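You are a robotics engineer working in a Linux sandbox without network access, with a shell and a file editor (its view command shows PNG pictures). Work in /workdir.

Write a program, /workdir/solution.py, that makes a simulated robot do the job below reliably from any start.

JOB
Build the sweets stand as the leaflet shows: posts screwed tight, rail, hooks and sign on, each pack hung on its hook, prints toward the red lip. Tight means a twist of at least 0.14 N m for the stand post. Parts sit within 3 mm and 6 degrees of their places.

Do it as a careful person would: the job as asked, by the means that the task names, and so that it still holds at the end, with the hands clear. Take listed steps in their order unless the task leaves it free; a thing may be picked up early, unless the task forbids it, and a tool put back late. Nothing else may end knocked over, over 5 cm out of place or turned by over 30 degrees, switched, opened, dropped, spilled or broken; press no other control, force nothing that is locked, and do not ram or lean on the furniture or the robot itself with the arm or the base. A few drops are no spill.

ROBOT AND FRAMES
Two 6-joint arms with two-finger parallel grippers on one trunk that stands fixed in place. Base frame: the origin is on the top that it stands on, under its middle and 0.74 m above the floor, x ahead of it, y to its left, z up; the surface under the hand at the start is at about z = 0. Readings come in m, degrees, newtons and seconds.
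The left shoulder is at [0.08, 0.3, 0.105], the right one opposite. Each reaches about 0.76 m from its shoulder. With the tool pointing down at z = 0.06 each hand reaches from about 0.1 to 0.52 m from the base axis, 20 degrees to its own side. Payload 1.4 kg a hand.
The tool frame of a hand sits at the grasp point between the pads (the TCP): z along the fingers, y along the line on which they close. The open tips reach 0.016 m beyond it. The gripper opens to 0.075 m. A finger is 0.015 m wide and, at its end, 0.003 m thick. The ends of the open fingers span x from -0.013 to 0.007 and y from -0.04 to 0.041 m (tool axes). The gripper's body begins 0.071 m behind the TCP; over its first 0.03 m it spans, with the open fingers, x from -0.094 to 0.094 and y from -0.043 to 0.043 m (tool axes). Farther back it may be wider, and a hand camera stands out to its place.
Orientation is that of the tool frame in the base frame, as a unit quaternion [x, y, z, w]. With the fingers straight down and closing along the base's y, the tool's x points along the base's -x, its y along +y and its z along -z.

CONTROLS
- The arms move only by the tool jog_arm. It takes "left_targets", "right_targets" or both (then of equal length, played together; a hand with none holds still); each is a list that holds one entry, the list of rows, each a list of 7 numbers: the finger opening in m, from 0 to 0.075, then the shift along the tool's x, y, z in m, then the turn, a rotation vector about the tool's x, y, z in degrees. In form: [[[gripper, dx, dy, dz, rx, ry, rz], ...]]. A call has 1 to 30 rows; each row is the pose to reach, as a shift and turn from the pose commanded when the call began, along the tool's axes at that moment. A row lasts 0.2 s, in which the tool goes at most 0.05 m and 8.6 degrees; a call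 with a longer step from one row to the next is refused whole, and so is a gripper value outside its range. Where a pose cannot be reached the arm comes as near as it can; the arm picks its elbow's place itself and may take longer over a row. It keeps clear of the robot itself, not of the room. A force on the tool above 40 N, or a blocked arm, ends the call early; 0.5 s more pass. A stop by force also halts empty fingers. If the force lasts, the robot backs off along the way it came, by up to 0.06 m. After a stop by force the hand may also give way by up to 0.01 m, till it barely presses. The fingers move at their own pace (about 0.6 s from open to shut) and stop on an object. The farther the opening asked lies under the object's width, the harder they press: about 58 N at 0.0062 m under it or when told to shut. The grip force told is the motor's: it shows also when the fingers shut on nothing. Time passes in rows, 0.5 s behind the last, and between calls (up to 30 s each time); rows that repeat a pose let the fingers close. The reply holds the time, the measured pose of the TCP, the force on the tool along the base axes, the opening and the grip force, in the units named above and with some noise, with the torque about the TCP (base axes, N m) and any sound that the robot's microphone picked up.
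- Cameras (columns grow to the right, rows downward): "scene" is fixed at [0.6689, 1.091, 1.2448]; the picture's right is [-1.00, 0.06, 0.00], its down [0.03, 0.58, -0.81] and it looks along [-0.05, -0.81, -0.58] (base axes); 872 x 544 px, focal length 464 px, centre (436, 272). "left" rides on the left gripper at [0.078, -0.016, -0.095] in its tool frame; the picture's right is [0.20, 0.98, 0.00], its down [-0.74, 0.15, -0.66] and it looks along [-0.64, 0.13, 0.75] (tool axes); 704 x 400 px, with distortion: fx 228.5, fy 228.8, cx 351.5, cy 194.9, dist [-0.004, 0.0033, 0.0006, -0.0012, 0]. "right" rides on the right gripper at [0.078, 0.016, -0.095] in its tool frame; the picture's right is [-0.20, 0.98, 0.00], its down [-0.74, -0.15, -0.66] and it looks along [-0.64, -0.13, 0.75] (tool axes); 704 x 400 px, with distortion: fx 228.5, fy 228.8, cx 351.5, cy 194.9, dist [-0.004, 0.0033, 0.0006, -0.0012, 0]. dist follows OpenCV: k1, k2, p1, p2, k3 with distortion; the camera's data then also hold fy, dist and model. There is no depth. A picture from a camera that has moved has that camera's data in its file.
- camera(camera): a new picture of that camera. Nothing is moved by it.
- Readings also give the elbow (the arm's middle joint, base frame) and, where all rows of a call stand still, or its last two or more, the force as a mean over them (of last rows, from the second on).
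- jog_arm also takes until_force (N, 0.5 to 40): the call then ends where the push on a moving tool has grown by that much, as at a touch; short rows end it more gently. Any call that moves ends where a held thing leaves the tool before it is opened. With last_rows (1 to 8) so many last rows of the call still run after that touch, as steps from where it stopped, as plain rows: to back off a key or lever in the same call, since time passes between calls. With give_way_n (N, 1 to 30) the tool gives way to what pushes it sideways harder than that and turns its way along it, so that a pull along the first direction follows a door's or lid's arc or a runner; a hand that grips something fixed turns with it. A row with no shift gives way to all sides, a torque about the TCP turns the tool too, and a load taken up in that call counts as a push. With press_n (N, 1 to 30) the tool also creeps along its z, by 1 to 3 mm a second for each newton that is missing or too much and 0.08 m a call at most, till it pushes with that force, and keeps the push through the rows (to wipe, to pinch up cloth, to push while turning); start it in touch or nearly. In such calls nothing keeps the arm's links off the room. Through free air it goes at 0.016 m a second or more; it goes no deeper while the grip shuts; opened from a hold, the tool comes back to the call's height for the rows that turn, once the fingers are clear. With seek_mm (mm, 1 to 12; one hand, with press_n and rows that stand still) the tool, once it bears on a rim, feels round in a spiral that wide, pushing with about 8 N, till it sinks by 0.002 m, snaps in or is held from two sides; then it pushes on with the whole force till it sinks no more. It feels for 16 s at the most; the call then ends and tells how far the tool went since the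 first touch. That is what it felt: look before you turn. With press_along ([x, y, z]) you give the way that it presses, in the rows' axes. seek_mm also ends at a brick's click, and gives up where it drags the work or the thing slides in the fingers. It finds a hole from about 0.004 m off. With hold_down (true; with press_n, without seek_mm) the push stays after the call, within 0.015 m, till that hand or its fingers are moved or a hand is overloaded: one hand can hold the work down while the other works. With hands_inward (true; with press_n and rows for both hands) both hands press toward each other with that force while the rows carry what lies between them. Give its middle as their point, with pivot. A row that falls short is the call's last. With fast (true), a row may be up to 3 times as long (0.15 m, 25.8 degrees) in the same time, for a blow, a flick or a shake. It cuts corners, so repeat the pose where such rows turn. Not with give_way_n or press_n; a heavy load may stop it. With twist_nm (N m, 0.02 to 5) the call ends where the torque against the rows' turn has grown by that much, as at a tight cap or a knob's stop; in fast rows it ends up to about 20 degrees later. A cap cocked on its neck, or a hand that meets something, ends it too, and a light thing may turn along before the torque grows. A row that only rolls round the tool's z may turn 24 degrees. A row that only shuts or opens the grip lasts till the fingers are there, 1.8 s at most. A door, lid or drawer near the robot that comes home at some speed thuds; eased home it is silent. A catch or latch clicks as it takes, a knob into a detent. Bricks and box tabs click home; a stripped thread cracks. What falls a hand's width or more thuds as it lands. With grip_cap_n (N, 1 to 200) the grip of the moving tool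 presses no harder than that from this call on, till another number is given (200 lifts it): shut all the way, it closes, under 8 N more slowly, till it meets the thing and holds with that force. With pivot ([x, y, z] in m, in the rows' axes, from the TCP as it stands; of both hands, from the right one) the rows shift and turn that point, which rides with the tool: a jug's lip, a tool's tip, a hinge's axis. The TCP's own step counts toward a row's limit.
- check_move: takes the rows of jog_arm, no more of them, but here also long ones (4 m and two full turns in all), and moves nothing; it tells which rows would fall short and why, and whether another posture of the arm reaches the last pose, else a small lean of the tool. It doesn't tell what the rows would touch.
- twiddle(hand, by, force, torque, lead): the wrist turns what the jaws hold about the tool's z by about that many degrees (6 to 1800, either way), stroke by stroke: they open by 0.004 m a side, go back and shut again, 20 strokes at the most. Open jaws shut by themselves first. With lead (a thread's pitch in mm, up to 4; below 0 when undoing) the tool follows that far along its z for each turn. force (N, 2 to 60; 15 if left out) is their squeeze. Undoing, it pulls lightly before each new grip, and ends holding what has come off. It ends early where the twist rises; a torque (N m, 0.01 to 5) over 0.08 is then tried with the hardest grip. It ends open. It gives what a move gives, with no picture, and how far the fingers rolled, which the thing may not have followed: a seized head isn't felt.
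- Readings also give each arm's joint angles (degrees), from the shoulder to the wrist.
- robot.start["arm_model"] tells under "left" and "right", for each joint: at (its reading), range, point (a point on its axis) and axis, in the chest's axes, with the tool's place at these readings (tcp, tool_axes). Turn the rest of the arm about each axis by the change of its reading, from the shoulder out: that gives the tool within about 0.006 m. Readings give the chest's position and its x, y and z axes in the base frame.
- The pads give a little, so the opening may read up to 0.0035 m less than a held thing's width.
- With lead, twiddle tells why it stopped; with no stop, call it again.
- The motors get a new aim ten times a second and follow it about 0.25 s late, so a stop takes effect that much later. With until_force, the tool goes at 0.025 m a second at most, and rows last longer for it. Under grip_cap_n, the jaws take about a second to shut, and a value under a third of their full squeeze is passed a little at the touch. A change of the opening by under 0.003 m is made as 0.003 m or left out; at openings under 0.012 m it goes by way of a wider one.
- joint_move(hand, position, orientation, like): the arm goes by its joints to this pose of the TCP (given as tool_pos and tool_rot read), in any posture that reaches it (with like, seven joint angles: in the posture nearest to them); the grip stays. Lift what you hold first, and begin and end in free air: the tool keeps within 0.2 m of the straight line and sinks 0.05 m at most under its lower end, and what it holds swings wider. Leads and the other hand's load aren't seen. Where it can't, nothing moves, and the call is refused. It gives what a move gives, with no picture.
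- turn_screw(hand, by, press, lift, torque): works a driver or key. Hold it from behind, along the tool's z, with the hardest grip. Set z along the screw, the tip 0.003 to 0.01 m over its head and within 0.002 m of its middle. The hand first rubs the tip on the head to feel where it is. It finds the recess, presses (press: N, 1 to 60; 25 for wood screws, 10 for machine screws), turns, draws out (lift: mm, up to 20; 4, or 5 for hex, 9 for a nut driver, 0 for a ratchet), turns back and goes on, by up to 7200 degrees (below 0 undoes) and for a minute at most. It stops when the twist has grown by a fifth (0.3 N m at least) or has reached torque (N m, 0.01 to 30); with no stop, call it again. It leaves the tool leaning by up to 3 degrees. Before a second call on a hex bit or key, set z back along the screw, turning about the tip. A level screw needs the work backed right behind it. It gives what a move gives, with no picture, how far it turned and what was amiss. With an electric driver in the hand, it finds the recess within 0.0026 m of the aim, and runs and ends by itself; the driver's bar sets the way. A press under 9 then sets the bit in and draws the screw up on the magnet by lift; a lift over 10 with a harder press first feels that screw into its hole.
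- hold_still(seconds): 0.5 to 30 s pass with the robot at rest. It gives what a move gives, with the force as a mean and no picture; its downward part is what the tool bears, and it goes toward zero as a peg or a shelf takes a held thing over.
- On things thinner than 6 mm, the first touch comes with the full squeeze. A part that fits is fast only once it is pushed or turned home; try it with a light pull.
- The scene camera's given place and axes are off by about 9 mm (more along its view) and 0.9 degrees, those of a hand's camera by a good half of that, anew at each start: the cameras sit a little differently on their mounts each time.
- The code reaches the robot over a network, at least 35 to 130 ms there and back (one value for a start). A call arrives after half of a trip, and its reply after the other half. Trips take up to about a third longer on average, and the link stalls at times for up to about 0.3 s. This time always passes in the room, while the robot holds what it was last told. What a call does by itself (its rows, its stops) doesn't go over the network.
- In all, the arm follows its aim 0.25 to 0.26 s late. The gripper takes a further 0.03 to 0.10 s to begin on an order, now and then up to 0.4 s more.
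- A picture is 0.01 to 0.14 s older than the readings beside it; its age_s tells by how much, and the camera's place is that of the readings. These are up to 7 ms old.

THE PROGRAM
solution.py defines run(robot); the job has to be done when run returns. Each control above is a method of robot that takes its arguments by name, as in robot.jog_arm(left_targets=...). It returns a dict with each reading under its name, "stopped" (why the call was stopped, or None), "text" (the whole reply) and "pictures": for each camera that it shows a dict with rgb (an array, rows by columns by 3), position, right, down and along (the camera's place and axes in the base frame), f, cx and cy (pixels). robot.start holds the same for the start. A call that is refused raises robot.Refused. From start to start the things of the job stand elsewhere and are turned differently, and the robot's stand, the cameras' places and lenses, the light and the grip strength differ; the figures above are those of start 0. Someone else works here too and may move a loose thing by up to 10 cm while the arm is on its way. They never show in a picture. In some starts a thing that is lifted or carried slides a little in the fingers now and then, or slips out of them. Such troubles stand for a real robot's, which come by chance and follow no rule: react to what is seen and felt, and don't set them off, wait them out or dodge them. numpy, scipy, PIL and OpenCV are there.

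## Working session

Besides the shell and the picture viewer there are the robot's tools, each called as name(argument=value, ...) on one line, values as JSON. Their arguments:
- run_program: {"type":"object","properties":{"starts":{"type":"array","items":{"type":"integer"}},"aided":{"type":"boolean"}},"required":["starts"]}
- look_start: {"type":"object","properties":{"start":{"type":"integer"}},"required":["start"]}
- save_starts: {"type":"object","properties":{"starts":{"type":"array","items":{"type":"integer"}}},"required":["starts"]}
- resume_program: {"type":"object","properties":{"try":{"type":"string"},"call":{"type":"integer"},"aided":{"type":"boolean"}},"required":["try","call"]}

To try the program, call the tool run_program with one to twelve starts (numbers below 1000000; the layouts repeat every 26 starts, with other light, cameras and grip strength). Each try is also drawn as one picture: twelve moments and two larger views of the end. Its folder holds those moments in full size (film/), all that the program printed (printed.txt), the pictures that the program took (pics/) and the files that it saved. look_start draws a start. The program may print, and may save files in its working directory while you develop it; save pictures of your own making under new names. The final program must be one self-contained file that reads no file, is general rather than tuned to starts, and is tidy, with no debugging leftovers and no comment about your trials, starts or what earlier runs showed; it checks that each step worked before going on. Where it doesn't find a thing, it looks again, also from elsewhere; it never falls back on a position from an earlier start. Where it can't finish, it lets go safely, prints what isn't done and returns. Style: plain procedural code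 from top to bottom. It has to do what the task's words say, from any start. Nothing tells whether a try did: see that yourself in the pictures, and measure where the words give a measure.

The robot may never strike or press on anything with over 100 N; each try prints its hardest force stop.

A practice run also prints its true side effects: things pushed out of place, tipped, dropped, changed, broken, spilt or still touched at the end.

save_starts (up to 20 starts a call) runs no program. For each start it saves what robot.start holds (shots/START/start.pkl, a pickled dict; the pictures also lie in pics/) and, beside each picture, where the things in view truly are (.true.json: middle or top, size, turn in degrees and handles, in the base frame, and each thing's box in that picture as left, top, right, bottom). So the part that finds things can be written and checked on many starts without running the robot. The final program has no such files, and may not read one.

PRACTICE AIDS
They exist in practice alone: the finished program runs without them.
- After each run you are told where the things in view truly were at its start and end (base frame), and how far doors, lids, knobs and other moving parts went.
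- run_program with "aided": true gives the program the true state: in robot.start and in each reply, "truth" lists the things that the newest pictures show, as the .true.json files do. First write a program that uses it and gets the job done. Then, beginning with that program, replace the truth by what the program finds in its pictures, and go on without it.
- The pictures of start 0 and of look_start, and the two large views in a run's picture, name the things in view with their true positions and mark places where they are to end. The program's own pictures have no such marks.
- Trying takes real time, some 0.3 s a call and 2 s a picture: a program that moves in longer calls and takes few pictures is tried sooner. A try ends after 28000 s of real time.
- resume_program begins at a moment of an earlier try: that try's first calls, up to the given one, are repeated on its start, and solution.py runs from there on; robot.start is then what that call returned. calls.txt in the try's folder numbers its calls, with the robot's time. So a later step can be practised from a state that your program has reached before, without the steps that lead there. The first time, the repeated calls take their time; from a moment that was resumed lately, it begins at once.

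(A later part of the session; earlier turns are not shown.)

```bash
cd /workdir/dev; cat src/60_moves.py; cat src/90_dev.py x_drop.py build.py r.sh lg
```

```text
# ---------------------------------------------------------------- moving and looking

ROOMY = 0.03
LOOKOUTS = np.array([(54, 3, 83, 84, 98, 38), (42, 8, 80, 84, 81, -47), (43, 2, 88, 86, 90, -92),
                     (24, -7, 99, 86, 70, -66), (5, -5, 95, 80, 90, -85), (16, -11, 98, 86, 91, 16)]) * DEG
PARKED = np.array([1, 5, 84, 73, 90, 1]) * DEG


def attitude(heading, pitch):
    """The tool pointing down with its camera looking along the heading, then raised toward it by the pitch."""
    return turn(y=180 - pitch, z=heading)


def other_hand(hand):
    return HANDS[1 - HANDS.index(hand)]


def reach(hand, goal):
    """Joint readings for a pose of the tool, or None where it is out of reach."""
    arm = arms[hand]
    for seed in (arm.q, LOOKOUTS[1], LOOKOUTS[0]):
        q, miss = solve(hand, goal, seed)
        if miss < 0.3 * MM:
            return q
    return None


def on_bench(ignore):
    """The solids of the parts that no hand holds and of the hooks' block, each with its pose."""
    return bench.seats + [(one, pose(name)) for name in KIND if name in value and parent[name] not in HANDS
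                          and name not in ignore for one in SHAPES[KIND[name]].solids + seat_of(name)]


def skin_of(solids):
    return np.concatenate([apply(X, one.skin) for one, X in solids])


def obstacles(hand, ignore=()):
    """Points on all that a hand must keep clear of. An ignored other hand counts as parked."""
    other = other_hand(hand)
    T = true_chain(other, PARKED)[0] if other in ignore else pose(other)
    return skin_of(with_load(other, T, arms[other].width) + on_bench(ignore))


def clearance(solids, cloud, board=True):
    """The least gap between the solids and the obstacles or the board, as far as ROOMY."""
    least = ROOMY
    for one, X in solids:
        corners = apply(X, one.corners)
        low, high = corners.min(0), corners.max(0)
        near = cloud[((cloud > low - least) & (cloud < high + least)).all(1)]
        least = min(least, low[2] - BOARD_TOP if board else least, -inside(one, apply(inverse(X), near)).max(initial=-ROOMY))
    return least


def with_load(hand, T, width):
    """The solids of a hand at the pose T and of what it holds."""
    name = arms[hand].holds
    load = [(one, T @ value[name]) for one in SHAPES[KIND[name]].solids] if name else []
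    return hand_solids(T, width) + load


def raised(hand, q, height):
    """Joint readings near q with the tool at that height or above. The tool leans where it must."""
    T = true_chain(hand, q)[0]
    return solve(hand, shift(z=max(0, height - T[2, 3])) @ T, q, care=0.02)[0]


def room_at(hand, q, cloud):
    arm = arms[hand]
    return clearance(with_load(hand, true_chain(hand, q)[0], max(arm.width, arm.grip)), cloud)


def plan(hand, goal):
    """A way to these joint readings: straight if that is free, else over the top."""
    arm, cloud = arms[hand], obstacles(hand)
    enough = min(20 * MM, room_at(hand, arm.q, cloud) - 2 * MM, room_at(hand, goal, cloud) - 2 * MM)
    lowest = min(true_chain(hand, q)[0][2, 3] for q in (arm.q, goal))
    best = -np.inf, None
    for height in lowest + np.arange(0, 0.3, 0.025):
        way = [arm.q, raised(hand, arm.q, height), raised(hand, goal, height), goal]
        legs = [np.linspace(a, b, int(np.abs(b - a).max() / (2.5 * DEG)) + 2) for a, b in zip(way, way[1:])]
        ends = min(room_at(hand, q, cloud) for q in np.r_[legs[0], legs[2]])
        middle = min(room_at(hand, q, cloud) for q in legs[1])
        if ends >= enough and middle >= (20 * MM if len(legs[1]) > 4 else enough):
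            return way[1:]
        best = max(best, (min(ends, middle), way[1:]), key=lambda found: found[0])
    dlog("tight way", best[0], enough)  # DEV
    if best[0] < min(enough, 5 * MM):
        raise Trouble(f"there is no free way for the {hand} hand")
    return best[1]


def travel(robot, hand, goal):
    """Goes through free air to joint readings, and makes sure of each corner of the way before it goes on."""
    for corner in plan(hand, goal):
        for tries in range(5):
            regain_aim(robot, hand)
            distance, angle = apart(true_chain(hand, corner)[0], pose(hand))
            if distance + 0.1 * angle < (3 + 2 * tries) * MM:
                break
            if tries == 4 or drive(robot, hand, [corner])["stopped"]:
                check_grip(hand)
                raise Trouble(f"the {hand} hand was held up on its way")


def glide(robot, hand, goal, pace=0.012, **options):
    """Moves the tool along a straight line."""
    start, q, way = pose(hand), arms[hand].q, []
    count = int(apart(start, goal)[0] / 0.015) + 1
    for i in range(count):
        q = solve(hand, between(start, goal, (i + 1) / count), q)[0]
        way.append(q)
    return drive(robot, hand, way, pace, **options)


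def set_grip(robot, hand, opening, **options):
    arms[hand].grip = opening
    return send(robot, hand, [arms[hand].aim] * 2, **options)


def loose_parts():
    return [name for name in KIND if parent.get(name) is None or name not in value]


def look(robot, hand, wanted=(), fallen=True):
    """Takes a picture with that hand's camera and takes in what it shows."""
    picture = robot.camera(camera=hand)["pictures"][hand]
    dev_state(hand, wanted, picture)  # DEV
    view = make_view(hand, picture, fallen)
    if arms[hand].width > OPEN - 1.5 * MM:
        calibrate_mount(view)
    study(view, [name for name in loose_parts() if name in wanted or name not in value])
    dev_view(view)  # DEV
    return view


def park(robot, hand):
    if np.abs(arms[hand].q - PARKED).max() > 5 * DEG:
        travel(robot, hand, PARKED)


def views_around(robot, wanted=()):
    """Pictures from one lookout after another, taken by the hands that are free."""
    for hand in sorted(HANDS, key=lambda hand: np.abs(arms[hand].q - PARKED).max() < 5 * DEG):
        if arms[hand].holds:
            continue
        for q in LOOKOUTS[[1, 2, 0, 3, 4, 5]]:
            cloud = obstacles(hand)
            q = next((high for high in (raised(hand, q, height) for height in (0, 0.2, 0.24))
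                      if room_at(hand, high, cloud) > 25 * MM), None)
            if q is not None:
                travel(robot, hand, q)
                yield look(robot, hand, wanted)
        park(robot, hand)


def survey(robot):
    """Both hands look over the bench from several sides. That finds the parts and shows what is off in the arms."""
    for hand in HANDS:
        drive(robot, hand, [PARKED])
        regain_aim(robot, hand)
    for hand in HANDS:
        for q in LOOKOUTS:
            drive(robot, hand, [np.minimum(q, usable_range(hand)[1] - 2 * DEG)])
            look(robot, hand, KIND, fallen=False)
        drive(robot, hand, [PARKED])
    if "foot" not in value:
        raise Trouble("the foot is nowhere to be seen")
    bench.border = ConvexHull(skin_of(on_bench([]))[:, :2]).equations
# DEV{
DEV = SimpleNamespace(n=0, robot=None, calls=0, moves=[], last=None, verbose=False)


def dev_overlay(view, s=2):
    im = cv2.resize(np.clip(view.rgb, 0, 255).astype(np.uint8)[:, :, ::-1], None, fx=s, fy=s, interpolation=cv2.INTER_CUBIC)
    for f in {**view.failed, **view.fits}.values():
        if f is None:
            continue
        for p, g, b in zip(f.line.pixels, f.good, f.line.border):
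            cv2.circle(im, tuple(np.round(((p + .5) * s - .5) * 16).astype(int)), int(8 + 3 * s),
                       ((0, 255, 0) if b else (255, 255, 0)) if g else ((255, 0, 255) if b else (0, 128, 255)), -1, cv2.LINE_AA, 4)
    return np.ascontiguousarray(im[::-1, ::-1])


def dev_view(view):
    DEV.n += 1
    if DEV.robot is None:
        return
    cv2.imwrite(f"o{DEV.n:03d}.jpg", dev_overlay(view), [cv2.IMWRITE_JPEG_QUALITY, 88])
    short = lambda n: n[:2] + n[-1] if n[-1] != "k" else n[:3]
    dlog(f"o{DEV.n}", view.hand[0], *["%s%s:%.2f/%d" % ("*" * (n in view.searched), short(n), f.support, f.surprise) for n, f in view.fits.items()],
         "|", *["%s:%.2f/%d" % (short(n), f.support, f.surprise) for n, f in view.failed.items() if f])


def dev_state(hand, wanted, picture):
    picture = dict(picture, rgb=cv2.imencode(".png", picture["rgb"])[1])
    pickle.dump((DEV.calls, hand, list(wanted), value, parent, cov.astype(np.float64), arms, picture, DEV.last.get("truth")), open(f"s{DEV.n + 1:03d}.pkl", "wb"))


def dlog(*a):
    if DEV.robot is not None:
        with open("log.txt", "a") as f:
            print(f"[{DEV.calls}]", *a, file=f)


def mmdeg(v):
    v = as_nudge(v) if np.ndim(v) == 2 else v
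    return "(" + " ".join("%.1f" % x for x in np.r_[v[:3] / MM, v[3:] / DEG]) + ")"


def dev_save(tag):
    dlog("CHECKPOINT", tag)
    pickle.dump(DEV.moves, open("moves.pkl", "wb"))
    pickle.dump((DEV.calls, DEV.n, value, parent, cov, arms, facing, bench), open(f"cp_{tag.replace(' ', '')}.pkl", "wb"))


def dev_load(blob):
    DEV.calls, DEV.n, v, p, c, a, *more = pickle.loads(blob)
    facing.update(more[0] if more else {name: 2 for name in KIND})
    value.update(v), parent.update(p), arms.update(a)
    cov[:] = c
    if more: vars(bench).update(vars(more[1]))
    else:
        bench.border = ConvexHull([(.157, .225), (.157, -.292), (.26, -.394), (.365, -.394), (.412, -.2), (.412, .135), (.39, .295), (.24, .295)]).equations
        bench.seats = [(HOOK_SEAT, shift(x, y, .026)) for x in (.25, .3) for y in (.211, .266)]
    for arm in arms.values():
        old = getattr(arm, "grasp", None)
        arm.grasp = next((g for g in FITTING[KIND[arm.holds]] if old is None or np.allclose(g.pose, old.pose)), old) if arm.holds else old


def dev_truth(robot, hand, *names):
    if not names:
        return [(t["name"][:9], t["centre"], t["yaw"], t.get("tilt")) for t in DEV.last.get("truth", []) if np.linalg.norm(np.subtract(t["centre"], pose(hand)[:3, 3])) < 0.075]
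    return [(t["name"][:9], t["centre"], t["yaw"], t.get("tilt")) for t in robot.camera(camera=hand).get("truth", []) if any(n in t["name"] for n in names) and "leaf" not in t["name"]]


class DevRobot:
    def __init__(self, robot):
        self.robot, self.start, self.Refused = robot, robot.start, robot.Refused
        DEV.robot = self

    def __getattr__(self, name):
        def call(**k):
            try:
                r = getattr(self.robot, name)(**k)
            finally:
                DEV.calls += 1
            DEV.last = r
            opts = {a: b for a, b in k.items() if "targets" not in a and a not in ("position", "orientation", "like", "camera", "hand")}
            extra = [line[:200] for line in r["text"].splitlines() if not line.startswith(("time:", "left_", "right_", "chest", "head pan")) and "joints allow" not in line]
            if name != "camera" and (opts or extra):
                dlog(name, opts, extra)
            return r
        return call
# DEV}
RNG = np.random.default_rng()
DROP = []


class Dropper(DevRobot):
    def __getattr__(self, name):
        call = DevRobot.__getattr__(self, name)

        def wrapped(**k):
            for hand in HANDS:
                rows, held = k.get(hand + "_targets"), arms[hand].holds
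                if rows and held in DROP and np.linalg.norm(rows[0][-1][1:4]) > 0.045:
                    DROP.remove(held)
                    i = RNG.integers(1, min(8, len(rows[0])))
                    dlog("DROPPING", held, i, len(rows[0]))
                    for r in rows[0][i:]:
                        r[0] = arms[hand].grasp.width + 0.008
                    call(**k)
                    return call(**{hand + "_targets": [[[arms[hand].grasp.width + 0.008] + [0.0] * 6] * 3 + [[0.0] * 7] * 3]})
            return call(**k)
        return wrapped


def run(robot):
    robot = Dropper(robot)
    DROP.extend([str(c) + " pack" for c in RNG.choice(PACKS, 3, replace=False)])
    set_up_arms(robot.start)
    for hand in HANDS:
        calibrate_mount(make_view(hand, robot.start["pictures"][hand]))
    build(robot, STEPS)
#!/usr/bin/env python
"""build.py [extra.py] : dev build (extra replaces the run file); build.py final : strip DEV lines"""
import sys,glob,re,os
os.chdir(os.path.dirname(os.path.abspath(__file__)))
arg=sys.argv[1:] 
files=sorted(glob.glob('src/*.py'))
final=arg==['final']
src='\n\n\n'.join(open(f).read().strip('\n') for f in files)+'\n'
if final:
    src=re.sub(r'\n*# DEV\{.*?# DEV\}','',src,flags=re.S)
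    src=''.join(l for l in src.splitlines(True) if '# DEV' not in l)
else:
    open('sol.py','w').write(src)
    for a in arg: src+='\n\n'+open(a).read()
open('../solution.py','w').write(src)
compile(src,'solution.py','exec')
print(len(src.splitlines()),'lines')
#!/bin/bash
# r.sh run tag 'statements' : build a resume program; prints the call number
cd /workdir/dev
cat > er.py <<E
def run(robot):
    dev_load(open('/workdir/runs/$1/cp_$2.pkl','rb').read());robot=DevRobot(robot)
    $3
E
./build.py $4 er.py
python -c "import pickle;print('call',pickle.load(open('/workdir/runs/$1/cp_$2.pkl','rb'))[0])"
#!/bin/bash
# lg RUN from to [extra grep -v]
awk -F'[][]' -v a=$2 -v b=$3 '$2>=a && $2<=b' /workdir/runs/$1/log.txt | grep -v "joints allow\|label\|CHECKP${4:+\\|$4}" | cut -c1-${W:-190}
```

```bash
cd /workdir/dev; cat src/70_handling.py
```

```text
# ---------------------------------------------------------------- taking and placing

HOVER = 30 * MM
PLUMB = [attitude(heading, 0) for heading in range(0, 360, 30)]
LEANING = [attitude(heading, pitch) for pitch in (10, 16, 20, 23, 26, 30) for heading in (-90, 90)]
SLANTING = [attitude(heading, pitch) for pitch in (-110, -90, -70, -50, 0, 50, 60, 70, 90, 110) for heading in (0, 180)]


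def grasps(tip, attitudes, width, opening, squeeze=200, depths=(0,)):
    """Ways to hold a part, in its frame and in mm. The fingertips go to the tip, and beyond it by a depth."""
    return [SimpleNamespace(pose=shift(*np.multiply(tip, MM)) @ way @ shift(z=depth * MM) @ inverse(TIP),
                            width=width * MM, opening=opening * MM, squeeze=squeeze, worth=0.8 ** rank)
            for way in attitudes for rank, depth in enumerate(depths)]


# The grasps with which a part is fitted, and those with which it is only turned round or stood up.
FITTING = {"post": grasps((0, 0, 72), PLUMB, 26, 48), "rail": grasps((0, 0, 6), LEANING, 30, 48),
           "hook": grasps((0, 0, 12.5), LEANING, 18, 28), "sign": grasps((-11.7, 0, 34), LEANING, 3, 22),
           **{colour + " pack": grasps((0, 20.5, 74), LEANING, 3, 20, 20) for colour in PACKS}}
TURNING = {"post": grasps((0, 0, 64), SLANTING, 26, 48, depths=(5, 0)),
           **{colour + " pack": grasps((0, 0, 48), SLANTING, 50, 70, 10, (3, -5))
              + grasps((0, 0, 45), [turn(z=90) @ way for way in SLANTING], 20, 40, 10) for colour in PACKS}}
blocked = []


def ease(hand, goal, opening, cloud, lift):
    """From 0 to 1: how much room the hand and the joints have at a pose and above it. 0 if it won't do."""
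    solids, (low, high) = hand_solids(goal, opening), usable_range(hand)
    room = clearance(solids, cloud[:0]) * 3
    least = np.interp(min(room, clearance(solids, cloud, board=False)) if room > MM else 0, (MM, 3 * MM, 10 * MM), (0, 0.6, 1))
    for T in (shift(z=lift) @ goal, goal):
        q = reach(hand, T) if least > 0 else None
        if q is None:
            return 0
        least = min(least, np.minimum(q - low, high - q).min() / (4 * DEG))
    return min(least, np.interp(q[ELBOW], (30 * DEG, 60 * DEG), (0.5, 1)))


def awkwardness(hand, T):
    """From 0 to about 1: how far the tool stands from the shoulder, leans, and looks away from the bench's middle."""
    outward = T[:3, 3] - apply(arms[hand].chest, arms[hand].points[0])
    inward = unit(np.array([0.3, 0, T[2, 3]]) - T[:3, 3])
    return np.linalg.norm(outward[:2]) + (1 + T[2, 2]) + 0.1 * (1 + T[:3, 0] @ inward)


def merit(hand, X, grasp, cloud, lift=HOVER):
    """From 0 to 1: how well a hand can hold a part that lies at X. Grasps that were blocked there count less."""
    goal = X @ grasp.pose
    failures = sum(np.less(apart(goal, T), (0.02, 2 * DEG)).all() for T in blocked)
    return ease(hand, goal, grasp.opening, cloud, lift) * (1 - 0.25 * awkwardness(hand, goal)) * grasp.worth * 0.5 ** failures


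def choose_grasp(names, places, lift):
    """The part, hand, grasp and place that leave the most room both where the part is and where it goes, if any."""
    options = []
    for hand in HANDS:
        clouds = {name: obstacles(hand, [name, other_hand(hand)]) for name in names}
        for grasp in FITTING[KIND[names[0]]]:
            here, name = max((merit(hand, pose(name), grasp, clouds[name]), name) for name in names)
            options += [(here * merit(hand, pose("foot") @ place, grasp, clouds[name], lift), name, hand, grasp, place)
                        for place in places if here > 0]
    best = max(options, key=lambda option: option[0], default=[0])
    return best[1:] if best[0] > 0 else None


def stops_for(name):
    """Poses in which a part may be put down on free spots of the board: upright, or lying as it does now."""
    rests, things = RESTS[KIND[name]], KDTree(skin_of(on_bench([name]))[:, :2])
    nearest = np.argmax([rest[2, :3] @ pose(name)[2, :3] for rest in rests])
    spots = np.mgrid[-0.5:0.5:0.01, 0.1:0.55:0.01].reshape(2, -1).T[:, ::-1]
    spots, stops = spots[beyond_border(spots) < 0], []
    for way in [turn(z=yaw) @ rests[i] for i in {0, nearest} for yaw in range(0, 360, 30)]:
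        for strip in np.array_split(spots, 6):
            covered = strip[:, None] + apply(way, SHAPES[KIND[name]].solids[0].skin[::7])[:, :2]
            room = things.query(covered)[0].min(1) * (beyond_border(covered).max(1) < 5 * MM)
            if room.max() > 15 * MM:
                stops.append(shift(*strip[room.argmax()], BOARD_TOP) @ way)
    return stops


def choose_stop(name, places, lift):
    """The hand, grasp and stop for the first of the fewest moves after which a part can be brought to its place."""
    kind, stops = KIND[name], [pose(name)] + stops_for(name)
    clouds = {hand: obstacles(hand, [name, other_hand(hand)]) for hand in HANDS}
    holds = [(hand, grasp) for grasp in FITTING[kind] + TURNING.get(kind, []) for hand in HANDS]
    table = np.array([[merit(hand, stop, grasp, clouds[hand]) for hand, grasp in holds] for stop in stops])
    onward = np.zeros(len(holds))
    for i, (hand, grasp) in enumerate(holds[:2 * len(FITTING[kind])]):
        onward[i] = max(merit(hand, pose("foot") @ place, grasp, clouds[hand], lift) for place in places)
    for _ in range(3):
        moves = table[1:] * (table[1:] * onward).max(1, keepdims=True)
        onward = np.maximum(onward, 0.5 * moves.max(0, initial=0))
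    moves *= table[0]
    if not moves.any():
        return None
    stop, hold = np.unravel_index(moves.argmax(), moves.shape)
    dlog("STOP", moves.max(), table[0, hold], table[1 + stop, hold], holds[hold][0], mmdeg(holds[hold][1].pose), mmdeg(stops[1 + stop]))  # DEV
    return *holds[hold], stops[1 + stop]


def forget(name):
    value.pop(name, None)
    parent[name] = None


def find(robot, kind):
    """The loose parts of a kind. The hands look around while one is lost, or it is not clear which way a pack faces."""
    wanted = [name for name in loose_parts() if KIND[name] == kind]

    def clear():
        return all(name in value and (not kind.endswith("pack") or facing[name] > 0.5) for name in wanted)

    if not clear():
        sightings = 0
        for view in views_around(robot, set(KIND) - {"foot"}):
            sightings += any(name in view.fits for name in wanted)
            if sightings >= 3 and clear():
                break
    if not any(name in value for name in wanted):
        raise Trouble(f"the {kind} is nowhere to be seen")
    return [name for name in wanted if name in value]


def check_still_there(robot, hand, name):
    """Looks whether a loose part lies where the hand is heading for."""
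    aimed = pose(name)
    for doubt in (1, 3):
        loosen(name, spread((doubt, doubt, 0), (0, 0, 1.5 * doubt)), frame(aimed[:3, :3].T))
        if name in look(robot, hand, [name]).fits or name not in value:
            break
    else:
        forget(name)
    if name not in value or apart(aimed, pose(name))[0] > 6 * MM or apart(aimed, pose(name))[1] > 8 * DEG:
        raise Trouble(f"the {name} is not where the hand reached for it")


def settle(robot, hand, goal, within=0.7 * MM):
    """Moves the fingertips to a pose, and tells by how much they still miss it."""
    for tries in range(6):
        glide(robot, hand, goal)
        miss = np.linalg.norm(apply(pose(hand), TIP[:3, 3]) - apply(goal, TIP[:3, 3]))
        if miss < within * (1 + 0.2 * tries) or (tries >= 2 and miss > 4 * MM):
            break
    return miss


def grips(hand):
    """Whether the fingers stand as far apart as the hand's grasp has it."""
    arm = arms[hand]
    return -2 * MM < arm.grasp.width - arm.width < min(4 * MM, arm.grasp.width - MM)


def open_for(robot, hand, grasp):
    arms[hand].grasp = grasp
    set_grip(robot, hand, grasp.opening)


def hover(robot, hand, goal, height):
    """Travels to that height over a pose of the tool. The tool leans where it must."""
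    seed = reach(hand, goal)
    travel(robot, hand, solve(hand, shift(z=height) @ goal, LOOKOUTS[1] if seed is None else seed)[0])


def pick(robot, name, hand, grasp):
    """Takes a loose part and lifts it."""
    park(robot, other_hand(hand))
    open_for(robot, hand, grasp)
    top = apply(pose(name), SHAPES[KIND[name]].corners)[:, 2].max()
    depth = top - apply(pose(name) @ grasp.pose, TIP[:3, 3])[2]
    hover(robot, hand, pose(name) @ grasp.pose, depth + 15 * MM)
    check_still_there(robot, hand, name)
    settle(robot, hand, shift(z=depth + 3 * MM) @ pose(name) @ grasp.pose, 1.5 * MM)
    check_still_there(robot, hand, name)
    glide(robot, hand, shift(z=3 * MM) @ pose(name) @ grasp.pose)
    check_still_there(robot, hand, name)
    if settle(robot, hand, pose(name) @ grasp.pose) > 2.5 * MM:
        blocked.append(pose(name) @ grasp.pose)
        raise Trouble(f"the {hand} hand did not get down to the {name}")
    dlog("grasp off", mmdeg(inverse(pose(name) @ grasp.pose) @ pose(hand)))  # DEV
    set_grip(robot, hand, 0, grip_cap_n=grasp.squeeze)
    dlog("width", arms[hand].width)  # DEV
    if not grips(hand):
        set_grip(robot, hand, grasp.opening)
        raise Trouble(f"the fingers missed the {name}")
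    take_hold(hand, name)
    rise(robot, hand, HOVER)


def take_hold(hand, name):
    """The pads centre the part between them and turn it flat to them."""
    bench.seats += [(one, pose(name)) for one in seat_of(name)]
    hand_over(name, hand)
    arms[hand].holds, grasp = name, arms[hand].grasp.pose
    loosen(name, spread((0.4, 1.5, 0.3), (1.5, 0.5, 3)), grasp @ PINCH)
    insist(name, hand, inverse(grasp), turned_spread(spread((50, 0.4, 50), (0.7, 50, 1.5)), grasp @ PINCH))


def check_grip(hand):
    name = arms[hand].holds
    if name and not grips(hand):
        arms[hand].holds = None
        forget(name)
        raise Trouble(f"the {name} has slipped out of the fingers")


def watch(robot, hand):
    """Looks at what the hand holds and at what lies around it."""
    name = arms[hand].holds
    check_grip(hand)
    for slide in (0.3, 8):
        let_slide(name, slide, slide)
        view = look(robot, hand)
        dlog("inhand", name, mmdeg(value[name]), dev_truth(robot, hand))  # DEV
        if name in view.fits:
            return view
    raise Trouble(f"the {name} is not in the hand as it should be")


def watch_stand(robot, hand):
    """Looks at the held part over the stand. If the stand is not there, the other hand looks around for it."""
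    for doubt in (4, 12):
        view = watch(robot, hand)
        if any("foot" in (name, parent[name]) for name in view.fits):
            return view
        loosen("foot", spread((doubt, doubt, 0), (0, 0, doubt / 4)))
    park(robot, hand)
    any("foot" in view.fits for view in views_around(robot, KIND))
    raise Trouble("the stand is not where the hand went")


def tool_for(name, place):
    """Where the tool has to be for the part that it holds to lie at a place of the stand."""
    return pose("foot") @ place @ inverse(value[name])


def put_down(robot, hand, stop=None):
    """Sets what the hand holds down on the board, at the given stop or else at the handiest one."""
    name = arms[hand].holds
    if stop is None:
        cloud = obstacles(hand)
        held = SimpleNamespace(pose=inverse(value[name]), opening=arms[hand].grasp.opening, worth=1)
        worth, stop = max(((merit(hand, stop, held, cloud), stop) for stop in stops_for(name)),
                          key=lambda option: option[0], default=(0, None))
        if worth == 0:
            raise Trouble(f"there is no room to put the {name} down")
    hover(robot, hand, stop @ inverse(value[name]), HOVER)
    for height in (12, 5):
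        let_slide(name, 0.5, 1)
        look(robot, hand)
        settle(robot, hand, shift(z=height * MM) @ stop @ inverse(value[name]), 2 * MM)
        check_grip(hand)
    glide(robot, hand, shift(z=-MM) @ stop @ inverse(value[name]), pace=0.003, free=False)
    dlog("PUT", mmdeg(inverse(stop) @ pose(name)), arms[hand].force)  # DEV
    let_go(robot, hand, None)
    top = apply(pose(name), SHAPES[KIND[name]].corners)[:, 2].max()
    rise(robot, hand, top + 15 * MM - apply(pose(hand), TIP[:3, 3])[2])
    look(robot, hand, [name])


def take(robot, kind, places, lift):
    """Takes a part so that it can be brought to one of the places. If need be, it is first stood up or turned round."""
    for _ in range(5):
        names = find(robot, kind)
        if choice := choose_grasp(names, places, lift):
            name, hand, grasp, place = choice
            dlog("FETCH", name, hand, mmdeg(grasp.pose), "pitch %.0f" % (np.arccos(-grasp.pose[2, 2]) / DEG))  # DEV
            pick(robot, name, hand, grasp)
            return hand, [place]
        move = choose_stop(names[0], places, lift) if kind != "hook" else None
        if move is None:
            break
        hand, grasp, stop = move
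        pick(robot, names[0], hand, grasp)
        watch(robot, hand)
        put_down(robot, hand, stop)
    forget(names[0])
    raise Trouble(f"no hand can bring the {kind} to its place")


def fetch(robot, kind, places, lift):
    """Takes a part of a kind, unless a hand has one, and carries it over the best of its places."""
    hand = next((hand for hand in HANDS if arms[hand].holds), None)
    if hand is None:
        hand, places = take(robot, kind, places, lift)
    name = arms[hand].holds
    watch(robot, hand)
    place = min(places, key=lambda place: solve(hand, tool_for(name, place), LOOKOUTS[1])[1])
    hover(robot, hand, tool_for(name, place), lift)
    watch_stand(robot, hand)
    return name, hand, place


def offsets(name, place, points):
    """How far these points of the part (mm) lie from where they belong, in the stand's axes."""
    points = np.multiply(points, MM)
    return apply(relative(name, "foot")[0], points) - apply(place, points)


def line_up(robot, hand, place, points, within, along=2):
    """Brings the held part to a place until a picture shows its points in line with it."""
    name = arms[hand].holds

    def miss():
        off = np.abs(offsets(name, place, points))
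        dlog("off", (offsets(name, place, points) / MM).round(1).tolist(), mmdeg(inverse(place) @ relative(name, "foot")[0]))  # DEV
        return max(off[:, along].max() / (2.5 * MM), np.linalg.norm(np.delete(off, along, 1), axis=1).max() / within)

    for allowed in (1, 1, 1.25, 1.5, 2):
        for _ in range(5):
            glide(robot, hand, tool_for(name, place))
            check_grip(hand)
            if miss() < allowed:
                break
        watch_stand(robot, hand)
        if miss() < 1.2 * allowed:
            return
    raise Trouble(f"the {name} does not get in line with its place")


def ease_in(robot, hand, place, distances, points, way=(0, 0, 1)):
    """Moves the held part toward a place step by step, and tells how far out (mm, along the way) it has stayed."""
    name, lagged = arms[hand].holds, False
    for distance in distances:
        glide(robot, hand, tool_for(name, shift(*np.multiply(way, distance * MM)) @ place), pace=0.004, free=False)
        check_grip(hand)
        out = offsets(name, place, points) @ way / MM
        dlog("ease", distance, (offsets(name, place, points) / MM).round(1).tolist(), arms[hand].force)  # DEV
        if out.mean() > distance + (3 if lagged else 5):
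            break
        lagged = out.mean() > distance + 1.5
    return out.mean()


def seek(robot, hand):
    """Feels round for the hole under the held part, and pushes the part in."""
    reply = send(robot, hand, [arms[hand].aim] * 4, press_n=8, seek_mm=5, press_along=(-pose(hand)[2, :3]).tolist())
    dlog("seek", [v for k, v in reply.items() if "went" in k])  # DEV
    regain_aim(robot, hand)
    check_grip(hand)


def let_go(robot, hand, onto="foot"):
    """Opens the fingers. From now on the part rides with what it was put on."""
    arm = arms[hand]
    name, arm.holds = arm.holds, None
    hand_over(name, onto)
    loosen(name, spread(1.5, 1.5))
    set_grip(robot, hand, arm.grasp.opening)


def rise(robot, hand, by):
    """Lifts the hand straight up as far as it can, and lets it lean for the rest."""
    start = pose(hand)
    for _ in range(3):
        way, done = [arms[hand].q], pose(hand)[2, 3] - start[2, 3]
        if done > by - 5 * MM:
            break
        for height in np.linspace(done, by, int((by - done) / 0.01) + 2)[1:]:
            way.append(solve(hand, shift(z=height) @ start, way[-1], care=0.05)[0])
        drive(robot, hand, way[1:], pace=0.008)
    regain_aim(robot, hand)
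```

```bash
cd /workdir/dev; cat src/80_job.py; cat sub.py rp.py t8.py t6.py
```

```text
# ---------------------------------------------------------------- the steps of the leaflet

RAIL_AT = shift(STUD_X * MM, 0, (PLATE + POST_BODY) * MM)
ON_RAIL = shift(z=RAIL_HEIGHT * MM) @ RAIL_AT
ENDS = [(0, STUD_Y, 0), (0, -STUD_Y, 0)]
TIGHT = 0.2
HANG_X, PACK_HOLE, HOLE_PLAY = 38.7, 83, 3
HOOK_TIPPED = shift(9 * MM) @ turn(y=5) @ shift(-9 * MM)


def part_at(kind, place):
    """The part of that kind which has been put at a place of the stand, if any."""
    return next((name for name in KIND if KIND[name] == kind and parent.get(name) == "foot"
                 and apart(value[name], place)[0] < 20 * MM), None)


def seen_at(robot, hand, name, place, play):
    """Looks at a part that should be at a place of the stand to within its play, and tells how far off it is."""
    assume(name, place, play, on="foot")
    if name not in look(robot, hand).fits:
        rise(robot, hand, HOVER)
        if not any(name in view.fits for view in views_around(robot)):
            forget(name)
            raise Trouble(f"the {name} is not at its place")
    dlog("SEEN", name, mmdeg(inverse(place) @ value[name]), "+-", mmdeg(np.sqrt(np.diag(cov)[SLOT[name]])))  # DEV
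    return as_nudge(inverse(place) @ value[name])


def hold_foot(robot, hand, side):
    """Presses the foot down, well away from the stud on that side."""
    cloud = obstacles(hand, ["foot"])
    presses = [press for y in (110, 80, 50) for press in grasps((0, -side * y, PLATE), PLUMB, 0, 0)]
    merits = [merit(hand, pose("foot"), press, cloud)
              * clearance(hand_solids(pose("foot") @ shift(z=HOVER) @ press.pose, 0), cloud) for press in presses]
    if max(merits) <= 0:
        raise Trouble("there is no room to hold the foot down")
    spot = presses[np.argmax(merits)].pose
    set_grip(robot, hand, 0, grip_cap_n=200)
    hover(robot, hand, pose("foot") @ spot, HOVER)
    look(robot, hand)
    glide(robot, hand, pose("foot") @ shift(z=2 * MM) @ spot)
    send(robot, hand, [arms[hand].aim] * 8, press_n=12, hold_down=True)


def wrist_stroke(hand, axis):
    """Joint readings for the longest clockwise turn, up to half a turn, that the tool can make about an upright axis."""
    arm, cloud = arms[hand], obstacles(hand, KIND)
    x, y = -(inverse(axis) @ pose(hand))[:2, 0]
    heading, sides = np.arctan2(y, x) / DEG, []
    for step in (6.5, -6.5):
        q, side = arm.q, []
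        for i in range(1, 28):
            goal = axis @ attitude(heading + i * step, 0)
            q, miss = solve(hand, goal, q, margin=2.5 * DEG)
            if miss > 0.2 * MM or clearance(hand_solids(goal, OPEN), cloud) < 15 * MM:
                break
            side.append(q)
        sides.append(side)
    back = sides[0][:max(14, 27 - len(sides[1]))][::-1]
    return back, ([solve(hand, axis @ attitude(heading, 0), arm.q)[0]] + sides[1])[:28 - len(back)]


def screw_tight(robot, hand, name, stud):
    """Turns a post stroke by stroke, until it is seen to be down and has stopped the wrist twice in a row."""
    axis = pose("foot") @ stud @ shift(z=arms[hand].grasp.pose[2, 3] + 2 * MM)
    back, ahead = wrist_stroke(hand, axis)
    stroke, at, stops, stopped = back + ahead, len(back), 0, False
    if len(stroke) < 8:
        raise Trouble("there is no room to turn the " + name)
    for _ in range(2500 // int(6.5 * len(stroke))):
        regain_aim(robot, hand)
        drive(robot, hand, stroke[at::-1])
        assume(name, stud, spread((0.1, 0.1, 3), 0.1), on="foot")
        down = name in look(robot, hand).fits and value[name][2, 3] < stud[2, 3] + 1.5 * MM
        stops = (stopped and down) * (1 + stops * (at < 5))
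        dlog("stroke", at, len(stroke), stopped, mmdeg(inverse(stud) @ value[name]))  # DEV
        if stops == 2:
            return insist(name, "foot", stud, np.diag(spread(0.2, 0.1) ** 2))
        set_grip(robot, hand, 0, grip_cap_n=200)
        if not grips(hand):
            set_grip(robot, hand, arms[hand].grasp.opening)
            forget(name)
            raise Trouble(f"the {name} is not on its stud")
        reply = drive(robot, hand, stroke[1:], free=False, first=[arms[hand].aim @ turn(z=3)], twist_nm=TIGHT)
        at, stopped = np.linalg.norm(np.array(stroke) - arms[hand].q, axis=1).argmin(), "torque" in (reply["stopped"] or "")
        set_grip(robot, hand, arms[hand].grasp.opening)
    raise Trouble(f"the {name} does not get tight")


def reach_over(robot, name, height):
    """Brings an open hand over a part of the stand, ready to take it again."""
    clouds = {hand: obstacles(hand, [name, other_hand(hand)]) for hand in HANDS}
    best, hand, grasp = max(((merit(hand, pose(name), grasp, clouds[hand], 5 * MM), hand, grasp)
                             for hand in HANDS for grasp in FITTING[KIND[name]]), key=lambda option: option[0])
    if best <= 0:
        raise Trouble(f"no hand reaches the {name}")
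    park(robot, other_hand(hand))
    open_for(robot, hand, grasp)
    goal = pose(name) @ grasp.pose
    travel(robot, hand, solve(hand, shift(z=height) @ goal, reach(hand, goal), care=0.05)[0])
    return hand, grasp.pose


def fit_post(robot, side):
    stud = shift(STUD_X * MM, side * STUD_Y * MM, PLATE * MM)
    name = part_at("post", stud)
    if name:
        hand, grasp = reach_over(robot, name, 65 * MM)
        settle(robot, hand, pose(name) @ grasp, 1.5 * MM)
    else:
        name, hand, place = fetch(robot, "post", [stud @ turn(z=angle) for angle in range(0, 360, 30)], 25 * MM)
        line_up(robot, hand, shift(z=(STUD_TOP - PLATE + 3) * MM) @ place, [(0, 0, 0)], 0.7 * MM)
        if ease_in(robot, hand, place, (9, 6, 4), [(0, 0, 0)]) > 8:
            seek(robot, hand)
            if offsets(name, place, [(0, 0, 0)])[0, 2] > 8 * MM:
                raise Trouble(f"the {name} did not go onto its stud")
        let_go(robot, hand)
    hold_foot(robot, other_hand(hand), side)
    screw_tight(robot, hand, name, stud)
    rise(robot, other_hand(hand), HOVER)
    rise(robot, hand, 2 * HOVER)


def lay_on_pins(robot, kind, places, mouth, back=0):
    """Lowers the rail or the sign onto both pins. The mouth is the height (mm) at which it may first touch."""
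    name, hand, place = fetch(robot, kind, places, (mouth + 18) * MM)
    for aside in (0, 2.5, -2.5):
        aim = shift(-back * MM, aside * MM) @ place
        line_up(robot, hand, shift(z=(mouth + 5) * MM) @ aim, ENDS, 1 * MM)
        dev_save("over" + kind)  # DEV
        ease_in(robot, hand, aim, [mouth - 2, *range(mouth - 6, 0, -5), -1], ENDS)
        watch(robot, hand)
        dlog("DOWN", (offsets(name, place, ENDS) / MM).round(1).tolist())  # DEV
        if offsets(name, place, ENDS)[:, 2].max() < 8 * MM:
            break
    else:
        raise Trouble(f"the {name} did not go onto the pins")
    let_go(robot, hand)
    rise(robot, hand, 45 * MM)
    off = seen_at(robot, hand, name, place, spread((0.4, 0.4, 2), (1, 0.5, 0.15)))
    if off[2] + abs(off[3]) * STUD_Y * MM > 5 * MM:
        hand_over(name, None)
        raise Trouble(f"the {name} is not down")
    insist(name, "foot", place, np.diag(spread((5, 5, 0.2), (0.05, 0.3, 5)) ** 2))


def fit_rail(robot):
    if not part_at("rail", RAIL_AT):
        lay_on_pins(robot, "rail", [RAIL_AT, RAIL_AT @ turn(z=180)], POST_TOP - POST_BODY)


def fit_sign(robot):
    if not part_at("sign", ON_RAIL):
        lay_on_pins(robot, "sign", [ON_RAIL], 18, back=0.7)


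def fit_hook(robot, y):
    place, peg = shift(y=y * MM) @ ON_RAIL, [(0, 0, -PEG)]
    name = part_at("hook", place)
    if name:
        hand = reach_over(robot, name, 20 * MM)[0]
    else:
        name, hand, _ = fetch(robot, "hook", [place], 30 * MM)
        line_up(robot, hand, shift(z=(PEG + 4) * MM) @ place, peg, 0.8 * MM)
        if ease_in(robot, hand, place, (13, 10, 6, 1.5), peg) > 6:
            seek(robot, hand)
            if offsets(name, place, peg)[0, 2] > 6 * MM:
                raise Trouble(f"the {name} did not go into its hole")
            glide(robot, hand, shift(z=2 * MM) @ pose(hand), free=False)
        let_go(robot, hand)
        rise(robot, hand, 20 * MM)
    for _ in range(4):
        off = seen_at(robot, hand, name, place, spread((0.4, 0.4, 3), (0.3, 0.5, 6)))
        if off[2] < 2.5 * MM and abs(off[5]) < 2.5 * DEG:
            return insist(name, "foot", place, np.diag(spread((5, 5, 0.2), 50) ** 2))
        value[name] = place
        hand, grasp = reach_over(robot, name, 20 * MM)
        settle(robot, hand, shift(z=9 * MM) @ pose(name) @ grasp)
        settle(robot, hand, shift(z=1 * MM) @ pose(name) @ grasp)
        set_grip(robot, hand, 0, grip_cap_n=20)
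        set_grip(robot, hand, arms[hand].grasp.opening)
        rise(robot, hand, 20 * MM)
    raise Trouble(f"the {name} does not sit straight")


def hang_pack(robot, kind, y):
    hook = part_at("hook", shift(y=y * MM) @ ON_RAIL)
    along, hole = unit(ROD[1] - ROD[0]), [(0, 0, PACK_HOLE)]
    on_rod = ROD[0] + along * (HANG_X - ROD[0, 0]) / along[0]
    tip = np.linalg.norm(ROD[1] - on_rod)

    def threaded(out):
        """The pack's pose with the rod's line through the middle of its hole, that far out from where it is to hang."""
        return shift(*apply(value[hook], (on_rod + out * along) * MM) - (0, 0, PACK_HOLE * MM))

    name, hand, _ = fetch(robot, kind, [threaded(tip + 22)], 0)
    try:
        line_up(robot, hand, threaded(tip + 6), hole, 0.9 * MM, along=0)
        line_up(robot, hand, threaded(tip + 5), hole, 0.9 * MM, along=0)
        dev_save("before" + name)  # DEV
        if ease_in(robot, hand, threaded(0), (tip - 6,), hole, along) > tip - 2.5 or hook not in watch(robot, hand).fits:
            raise Trouble(f"the rod did not go through the {name}")
        ease_in(robot, hand, threaded(0), (tip - 13, 1), hole, along)
        line_up(robot, hand, shift(z=-2 * MM) @ threaded(0), hole, 1 * MM)
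    except Trouble:
        if arms[hand].holds:
            ease_in(robot, hand, threaded(0), (tip + 22,), hole, along)
        raise
    let_go(robot, hand)
    rise(robot, hand, 45 * MM)
    value[hook] = value[hook] @ HOOK_TIPPED
    loosen(hook, spread(0.3, (0.5, 1.5, 1.5)))
    seen_at(robot, hand, name, shift(z=-HOLE_PLAY * MM) @ threaded(0), spread((3, 1.5, 1), (2, 3, 5)))


def clear_up(robot, take_anew):
    """After a trouble both hands go up. A part that is to be taken anew, or was only being turned, is put down."""
    for hand, arm in arms.items():
        if arm.holds and not grips(hand):
            forget(arm.holds)
            arm.holds = None
        lose_aim(hand)
        if np.abs(arm.q - PARKED).max() > 5 * DEG:
            rise(robot, hand, HOVER)
    for hand, arm in arms.items():
        if arm.holds and KIND[arm.holds] != "hook":
            if take_anew or not any(arm.grasp is grasp for grasp in FITTING[KIND[arm.holds]]):
                put_down(robot, hand)


def attempt(robot, step, *arguments, tries=7):
    for failures in range(tries):
        try:
            if failures:
                clear_up(robot, take_anew=failures % 2 == 0)
            step(robot, *arguments)
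            return True
        except (Trouble, robot.Refused) as trouble:
            print("Trouble:", trouble)
            dlog("TROUBLE", trouble, dev_truth(robot, "left", ""), dev_truth(robot, "right", ""))  # DEV
            dev_save(f"trouble{DEV.calls}")  # DEV
    return False


def withdraw(robot):
    clear_up(robot, take_anew=True)
    for hand in HANDS:
        if arms[hand].holds:
            put_down(robot, hand)
        park(robot, hand)


STEPS = [("finding the parts", survey),
         ("the left post", fit_post, 1), ("the right post", fit_post, -1), ("the rail", fit_rail),
         *[(f"the hook at {y} mm", fit_hook, y) for y in HOOK_Y[::-1]], ("the sign", fit_sign),
         *[(f"the {colour} pack", hang_pack, colour + " pack", y) for colour, y in zip(PACKS, HOOK_Y)]]


def build(robot, steps):
    for done, (_, *step) in enumerate(steps):
        dev_save(f"step{len(STEPS) - len(steps) + done}")  # DEV
        if not attempt(robot, *step):
            print("Not done:", ", ".join(label for label, *_ in steps[done:]))
            break
    if not attempt(robot, withdraw, tries=3):
        print("Not done: taking the hands away")


def run(robot):
    robot = DevRobot(robot)  # DEV
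    set_up_arms(robot.start)
    for hand in HANDS:
        calibrate_mount(make_view(hand, robot.start["pictures"][hand]))
    build(robot, STEPS)
def sub(f,a,b,n=1):
    f='/workdir/dev/src/'+f
    s=open(f).read(); assert s.count(a)>=1,(f,a); open(f,'w').write(s.replace(a,b) if n==0 else s.replace(a,b,n))
def between(f,a,b,new):
    f='/workdir/dev/src/'+f
    s=open(f).read(); i=s.index(a); j=s.index(b,i+1) if b else len(s)
    open(f,'w').write(s[:i]+new+s[j:])
"""offline helpers"""
import sol, pickle, json, glob, cv2, numpy as np
from sol import *
np.set_printoptions(linewidth=200, suppress=True, precision=2)
def pic(run, call, hand):
    f=f'/workdir/runs/{run}/pics/{call:03d}_{hand}'
    p=json.load(open(f+'.json')); p['rgb']=cv2.imread(f+'.png')[:,:,::-1]; return p
def cp(run, tag):
    value.clear(); parent.clear(); dev_load(open(f'/workdir/runs/{run}/cp_{tag}.pkl','rb').read())
def state(run, n):
    """belief just before overlay n was studied -> view, wanted"""
    value.clear(); parent.clear()
    call,hand,wanted,v,p,c,a,picture,truth=pickle.load(open(f'/workdir/runs/{run}/s{n:03d}.pkl','rb'))
    value.update(v); parent.update(p); arms.update(a); cov[:]=c
    picture['rgb']=cv2.imdecode(picture['rgb'],1); facing.update({name:0 for name in KIND})
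    view=make_view(hand,picture); view.truth=truth; view.call=call
    return view,[name for name in loose_parts() if name in wanted or name not in value]
def show(*views, half=None):
    I=[dev_overlay(v) for v in views]
    if len(I)>1:
        I=[cv2.resize(i,(704,400),interpolation=cv2.INTER_AREA) for i in I]
        if len(I)%2:I.append(I[0]*0)
        I=[np.vstack([np.hstack(I[i:i+2]) for i in range(0,len(I),2)])]
    cv2.imwrite('/workdir/v/a.png',I[0])
from rp import *
import sys
run=sys.argv[1]; name=sys.argv[2]
cp('043_start26','step9')
DEV.verbose=True
for n in sys.argv[3:]:
    v,w=state(run,int(n)); v.fallen=True
    print('---',n)
    if name!='foot': forget(name)
    study(v,[name]); print(name in v.fits and mmdeg(pose(name)))
"""survey replay + fallen-search false positives"""
from rp import *
import sys,random,time,sol
runs=[r.split('/')[-1] for r in sorted(glob.glob('/workdir/runs/036*')+glob.glob('/workdir/runs/040*'))]
if sys.argv[1]=='survey':
  for run in runs[int(sys.argv[2])::2]:
    t=time.time(); cp(run,'step0'); old={n:relative(n,'foot')[0] for n in KIND if n in value}
    for n in range(1,13):
        call,hand,wanted,v,p,c,a,picture,truth=pickle.load(open(f'/workdir/runs/{run}/s{n:03d}.pkl','rb'))
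        if n==1: state(run,1)
        else:
            for h in HANDS:
                moved=np.maximum(abs(a[h].q-arms[h].q)-0.1*DEG,0); fade(h+' slack',np.exp(-moved/DEG),SLACK); fade(h,np.exp(-np.linalg.norm(moved)/(60*DEG)),DRIFT); arms[h].q=a[h].q; arms[h].width=a[h].width
        picture['rgb']=cv2.imdecode(picture['rgb'],1); view=make_view(hand,picture); calibrate_mount(view); study(view,loose_parts())
    out=[]
    for n,X in old.items():
        e=min(((np.linalg.norm((Y:=relative(m,'foot')[0])[:3,3]-X[:3,3])/MM, 0 if 'post' in n else apart(X,Y)[1]/DEG) for m in KIND if KIND[m]==KIND[n] and m in value),default=(999,0))
        if e[0]>1.5 or (e[1]>3 and n!='rail'): out.append((n,np.round(e,1)))
    print(run,len(old),sum(n in value for n in KIND),out,[round(facing[c+' pack'],1) for c in PACKS],'%.0fs'%(time.time()-t),flush=True)
else:
  random.seed(int(sys.argv[2])); ok=none=0
  for _ in range(int(sys.argv[3])):
    run=random.choice(runs); n=random.randint(13,95)
    try: v,l=state(run,n)
    except FileNotFoundError: continue
    c=[m for m in loose_parts() if m in value and m!='foot']
    if not c: continue
    name=random.choice(c); X=pose(name); forget(name); v.fallen=True; study(v,[name])
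    if name in value:
        d,a=apart(X,pose(name)); 
        if 'post' in name: a=np.arccos(min(1,pose(name)[2,2]))
        if name=='rail': a=min(a,np.pi-a)
        f=v.fits[name]
        if d>10*MM or a>15*DEG: print('WRONG',run,n,name,'%.0f mm %.0f deg'%(d/MM,a/DEG),pose(name)[2,:3].round(1),'%.2f %.2f %.2f %d'%(f.support,f.share,f.merit,f.size),flush=True)
        else: ok+=1
    else: none+=1
  print(ok,none)
```

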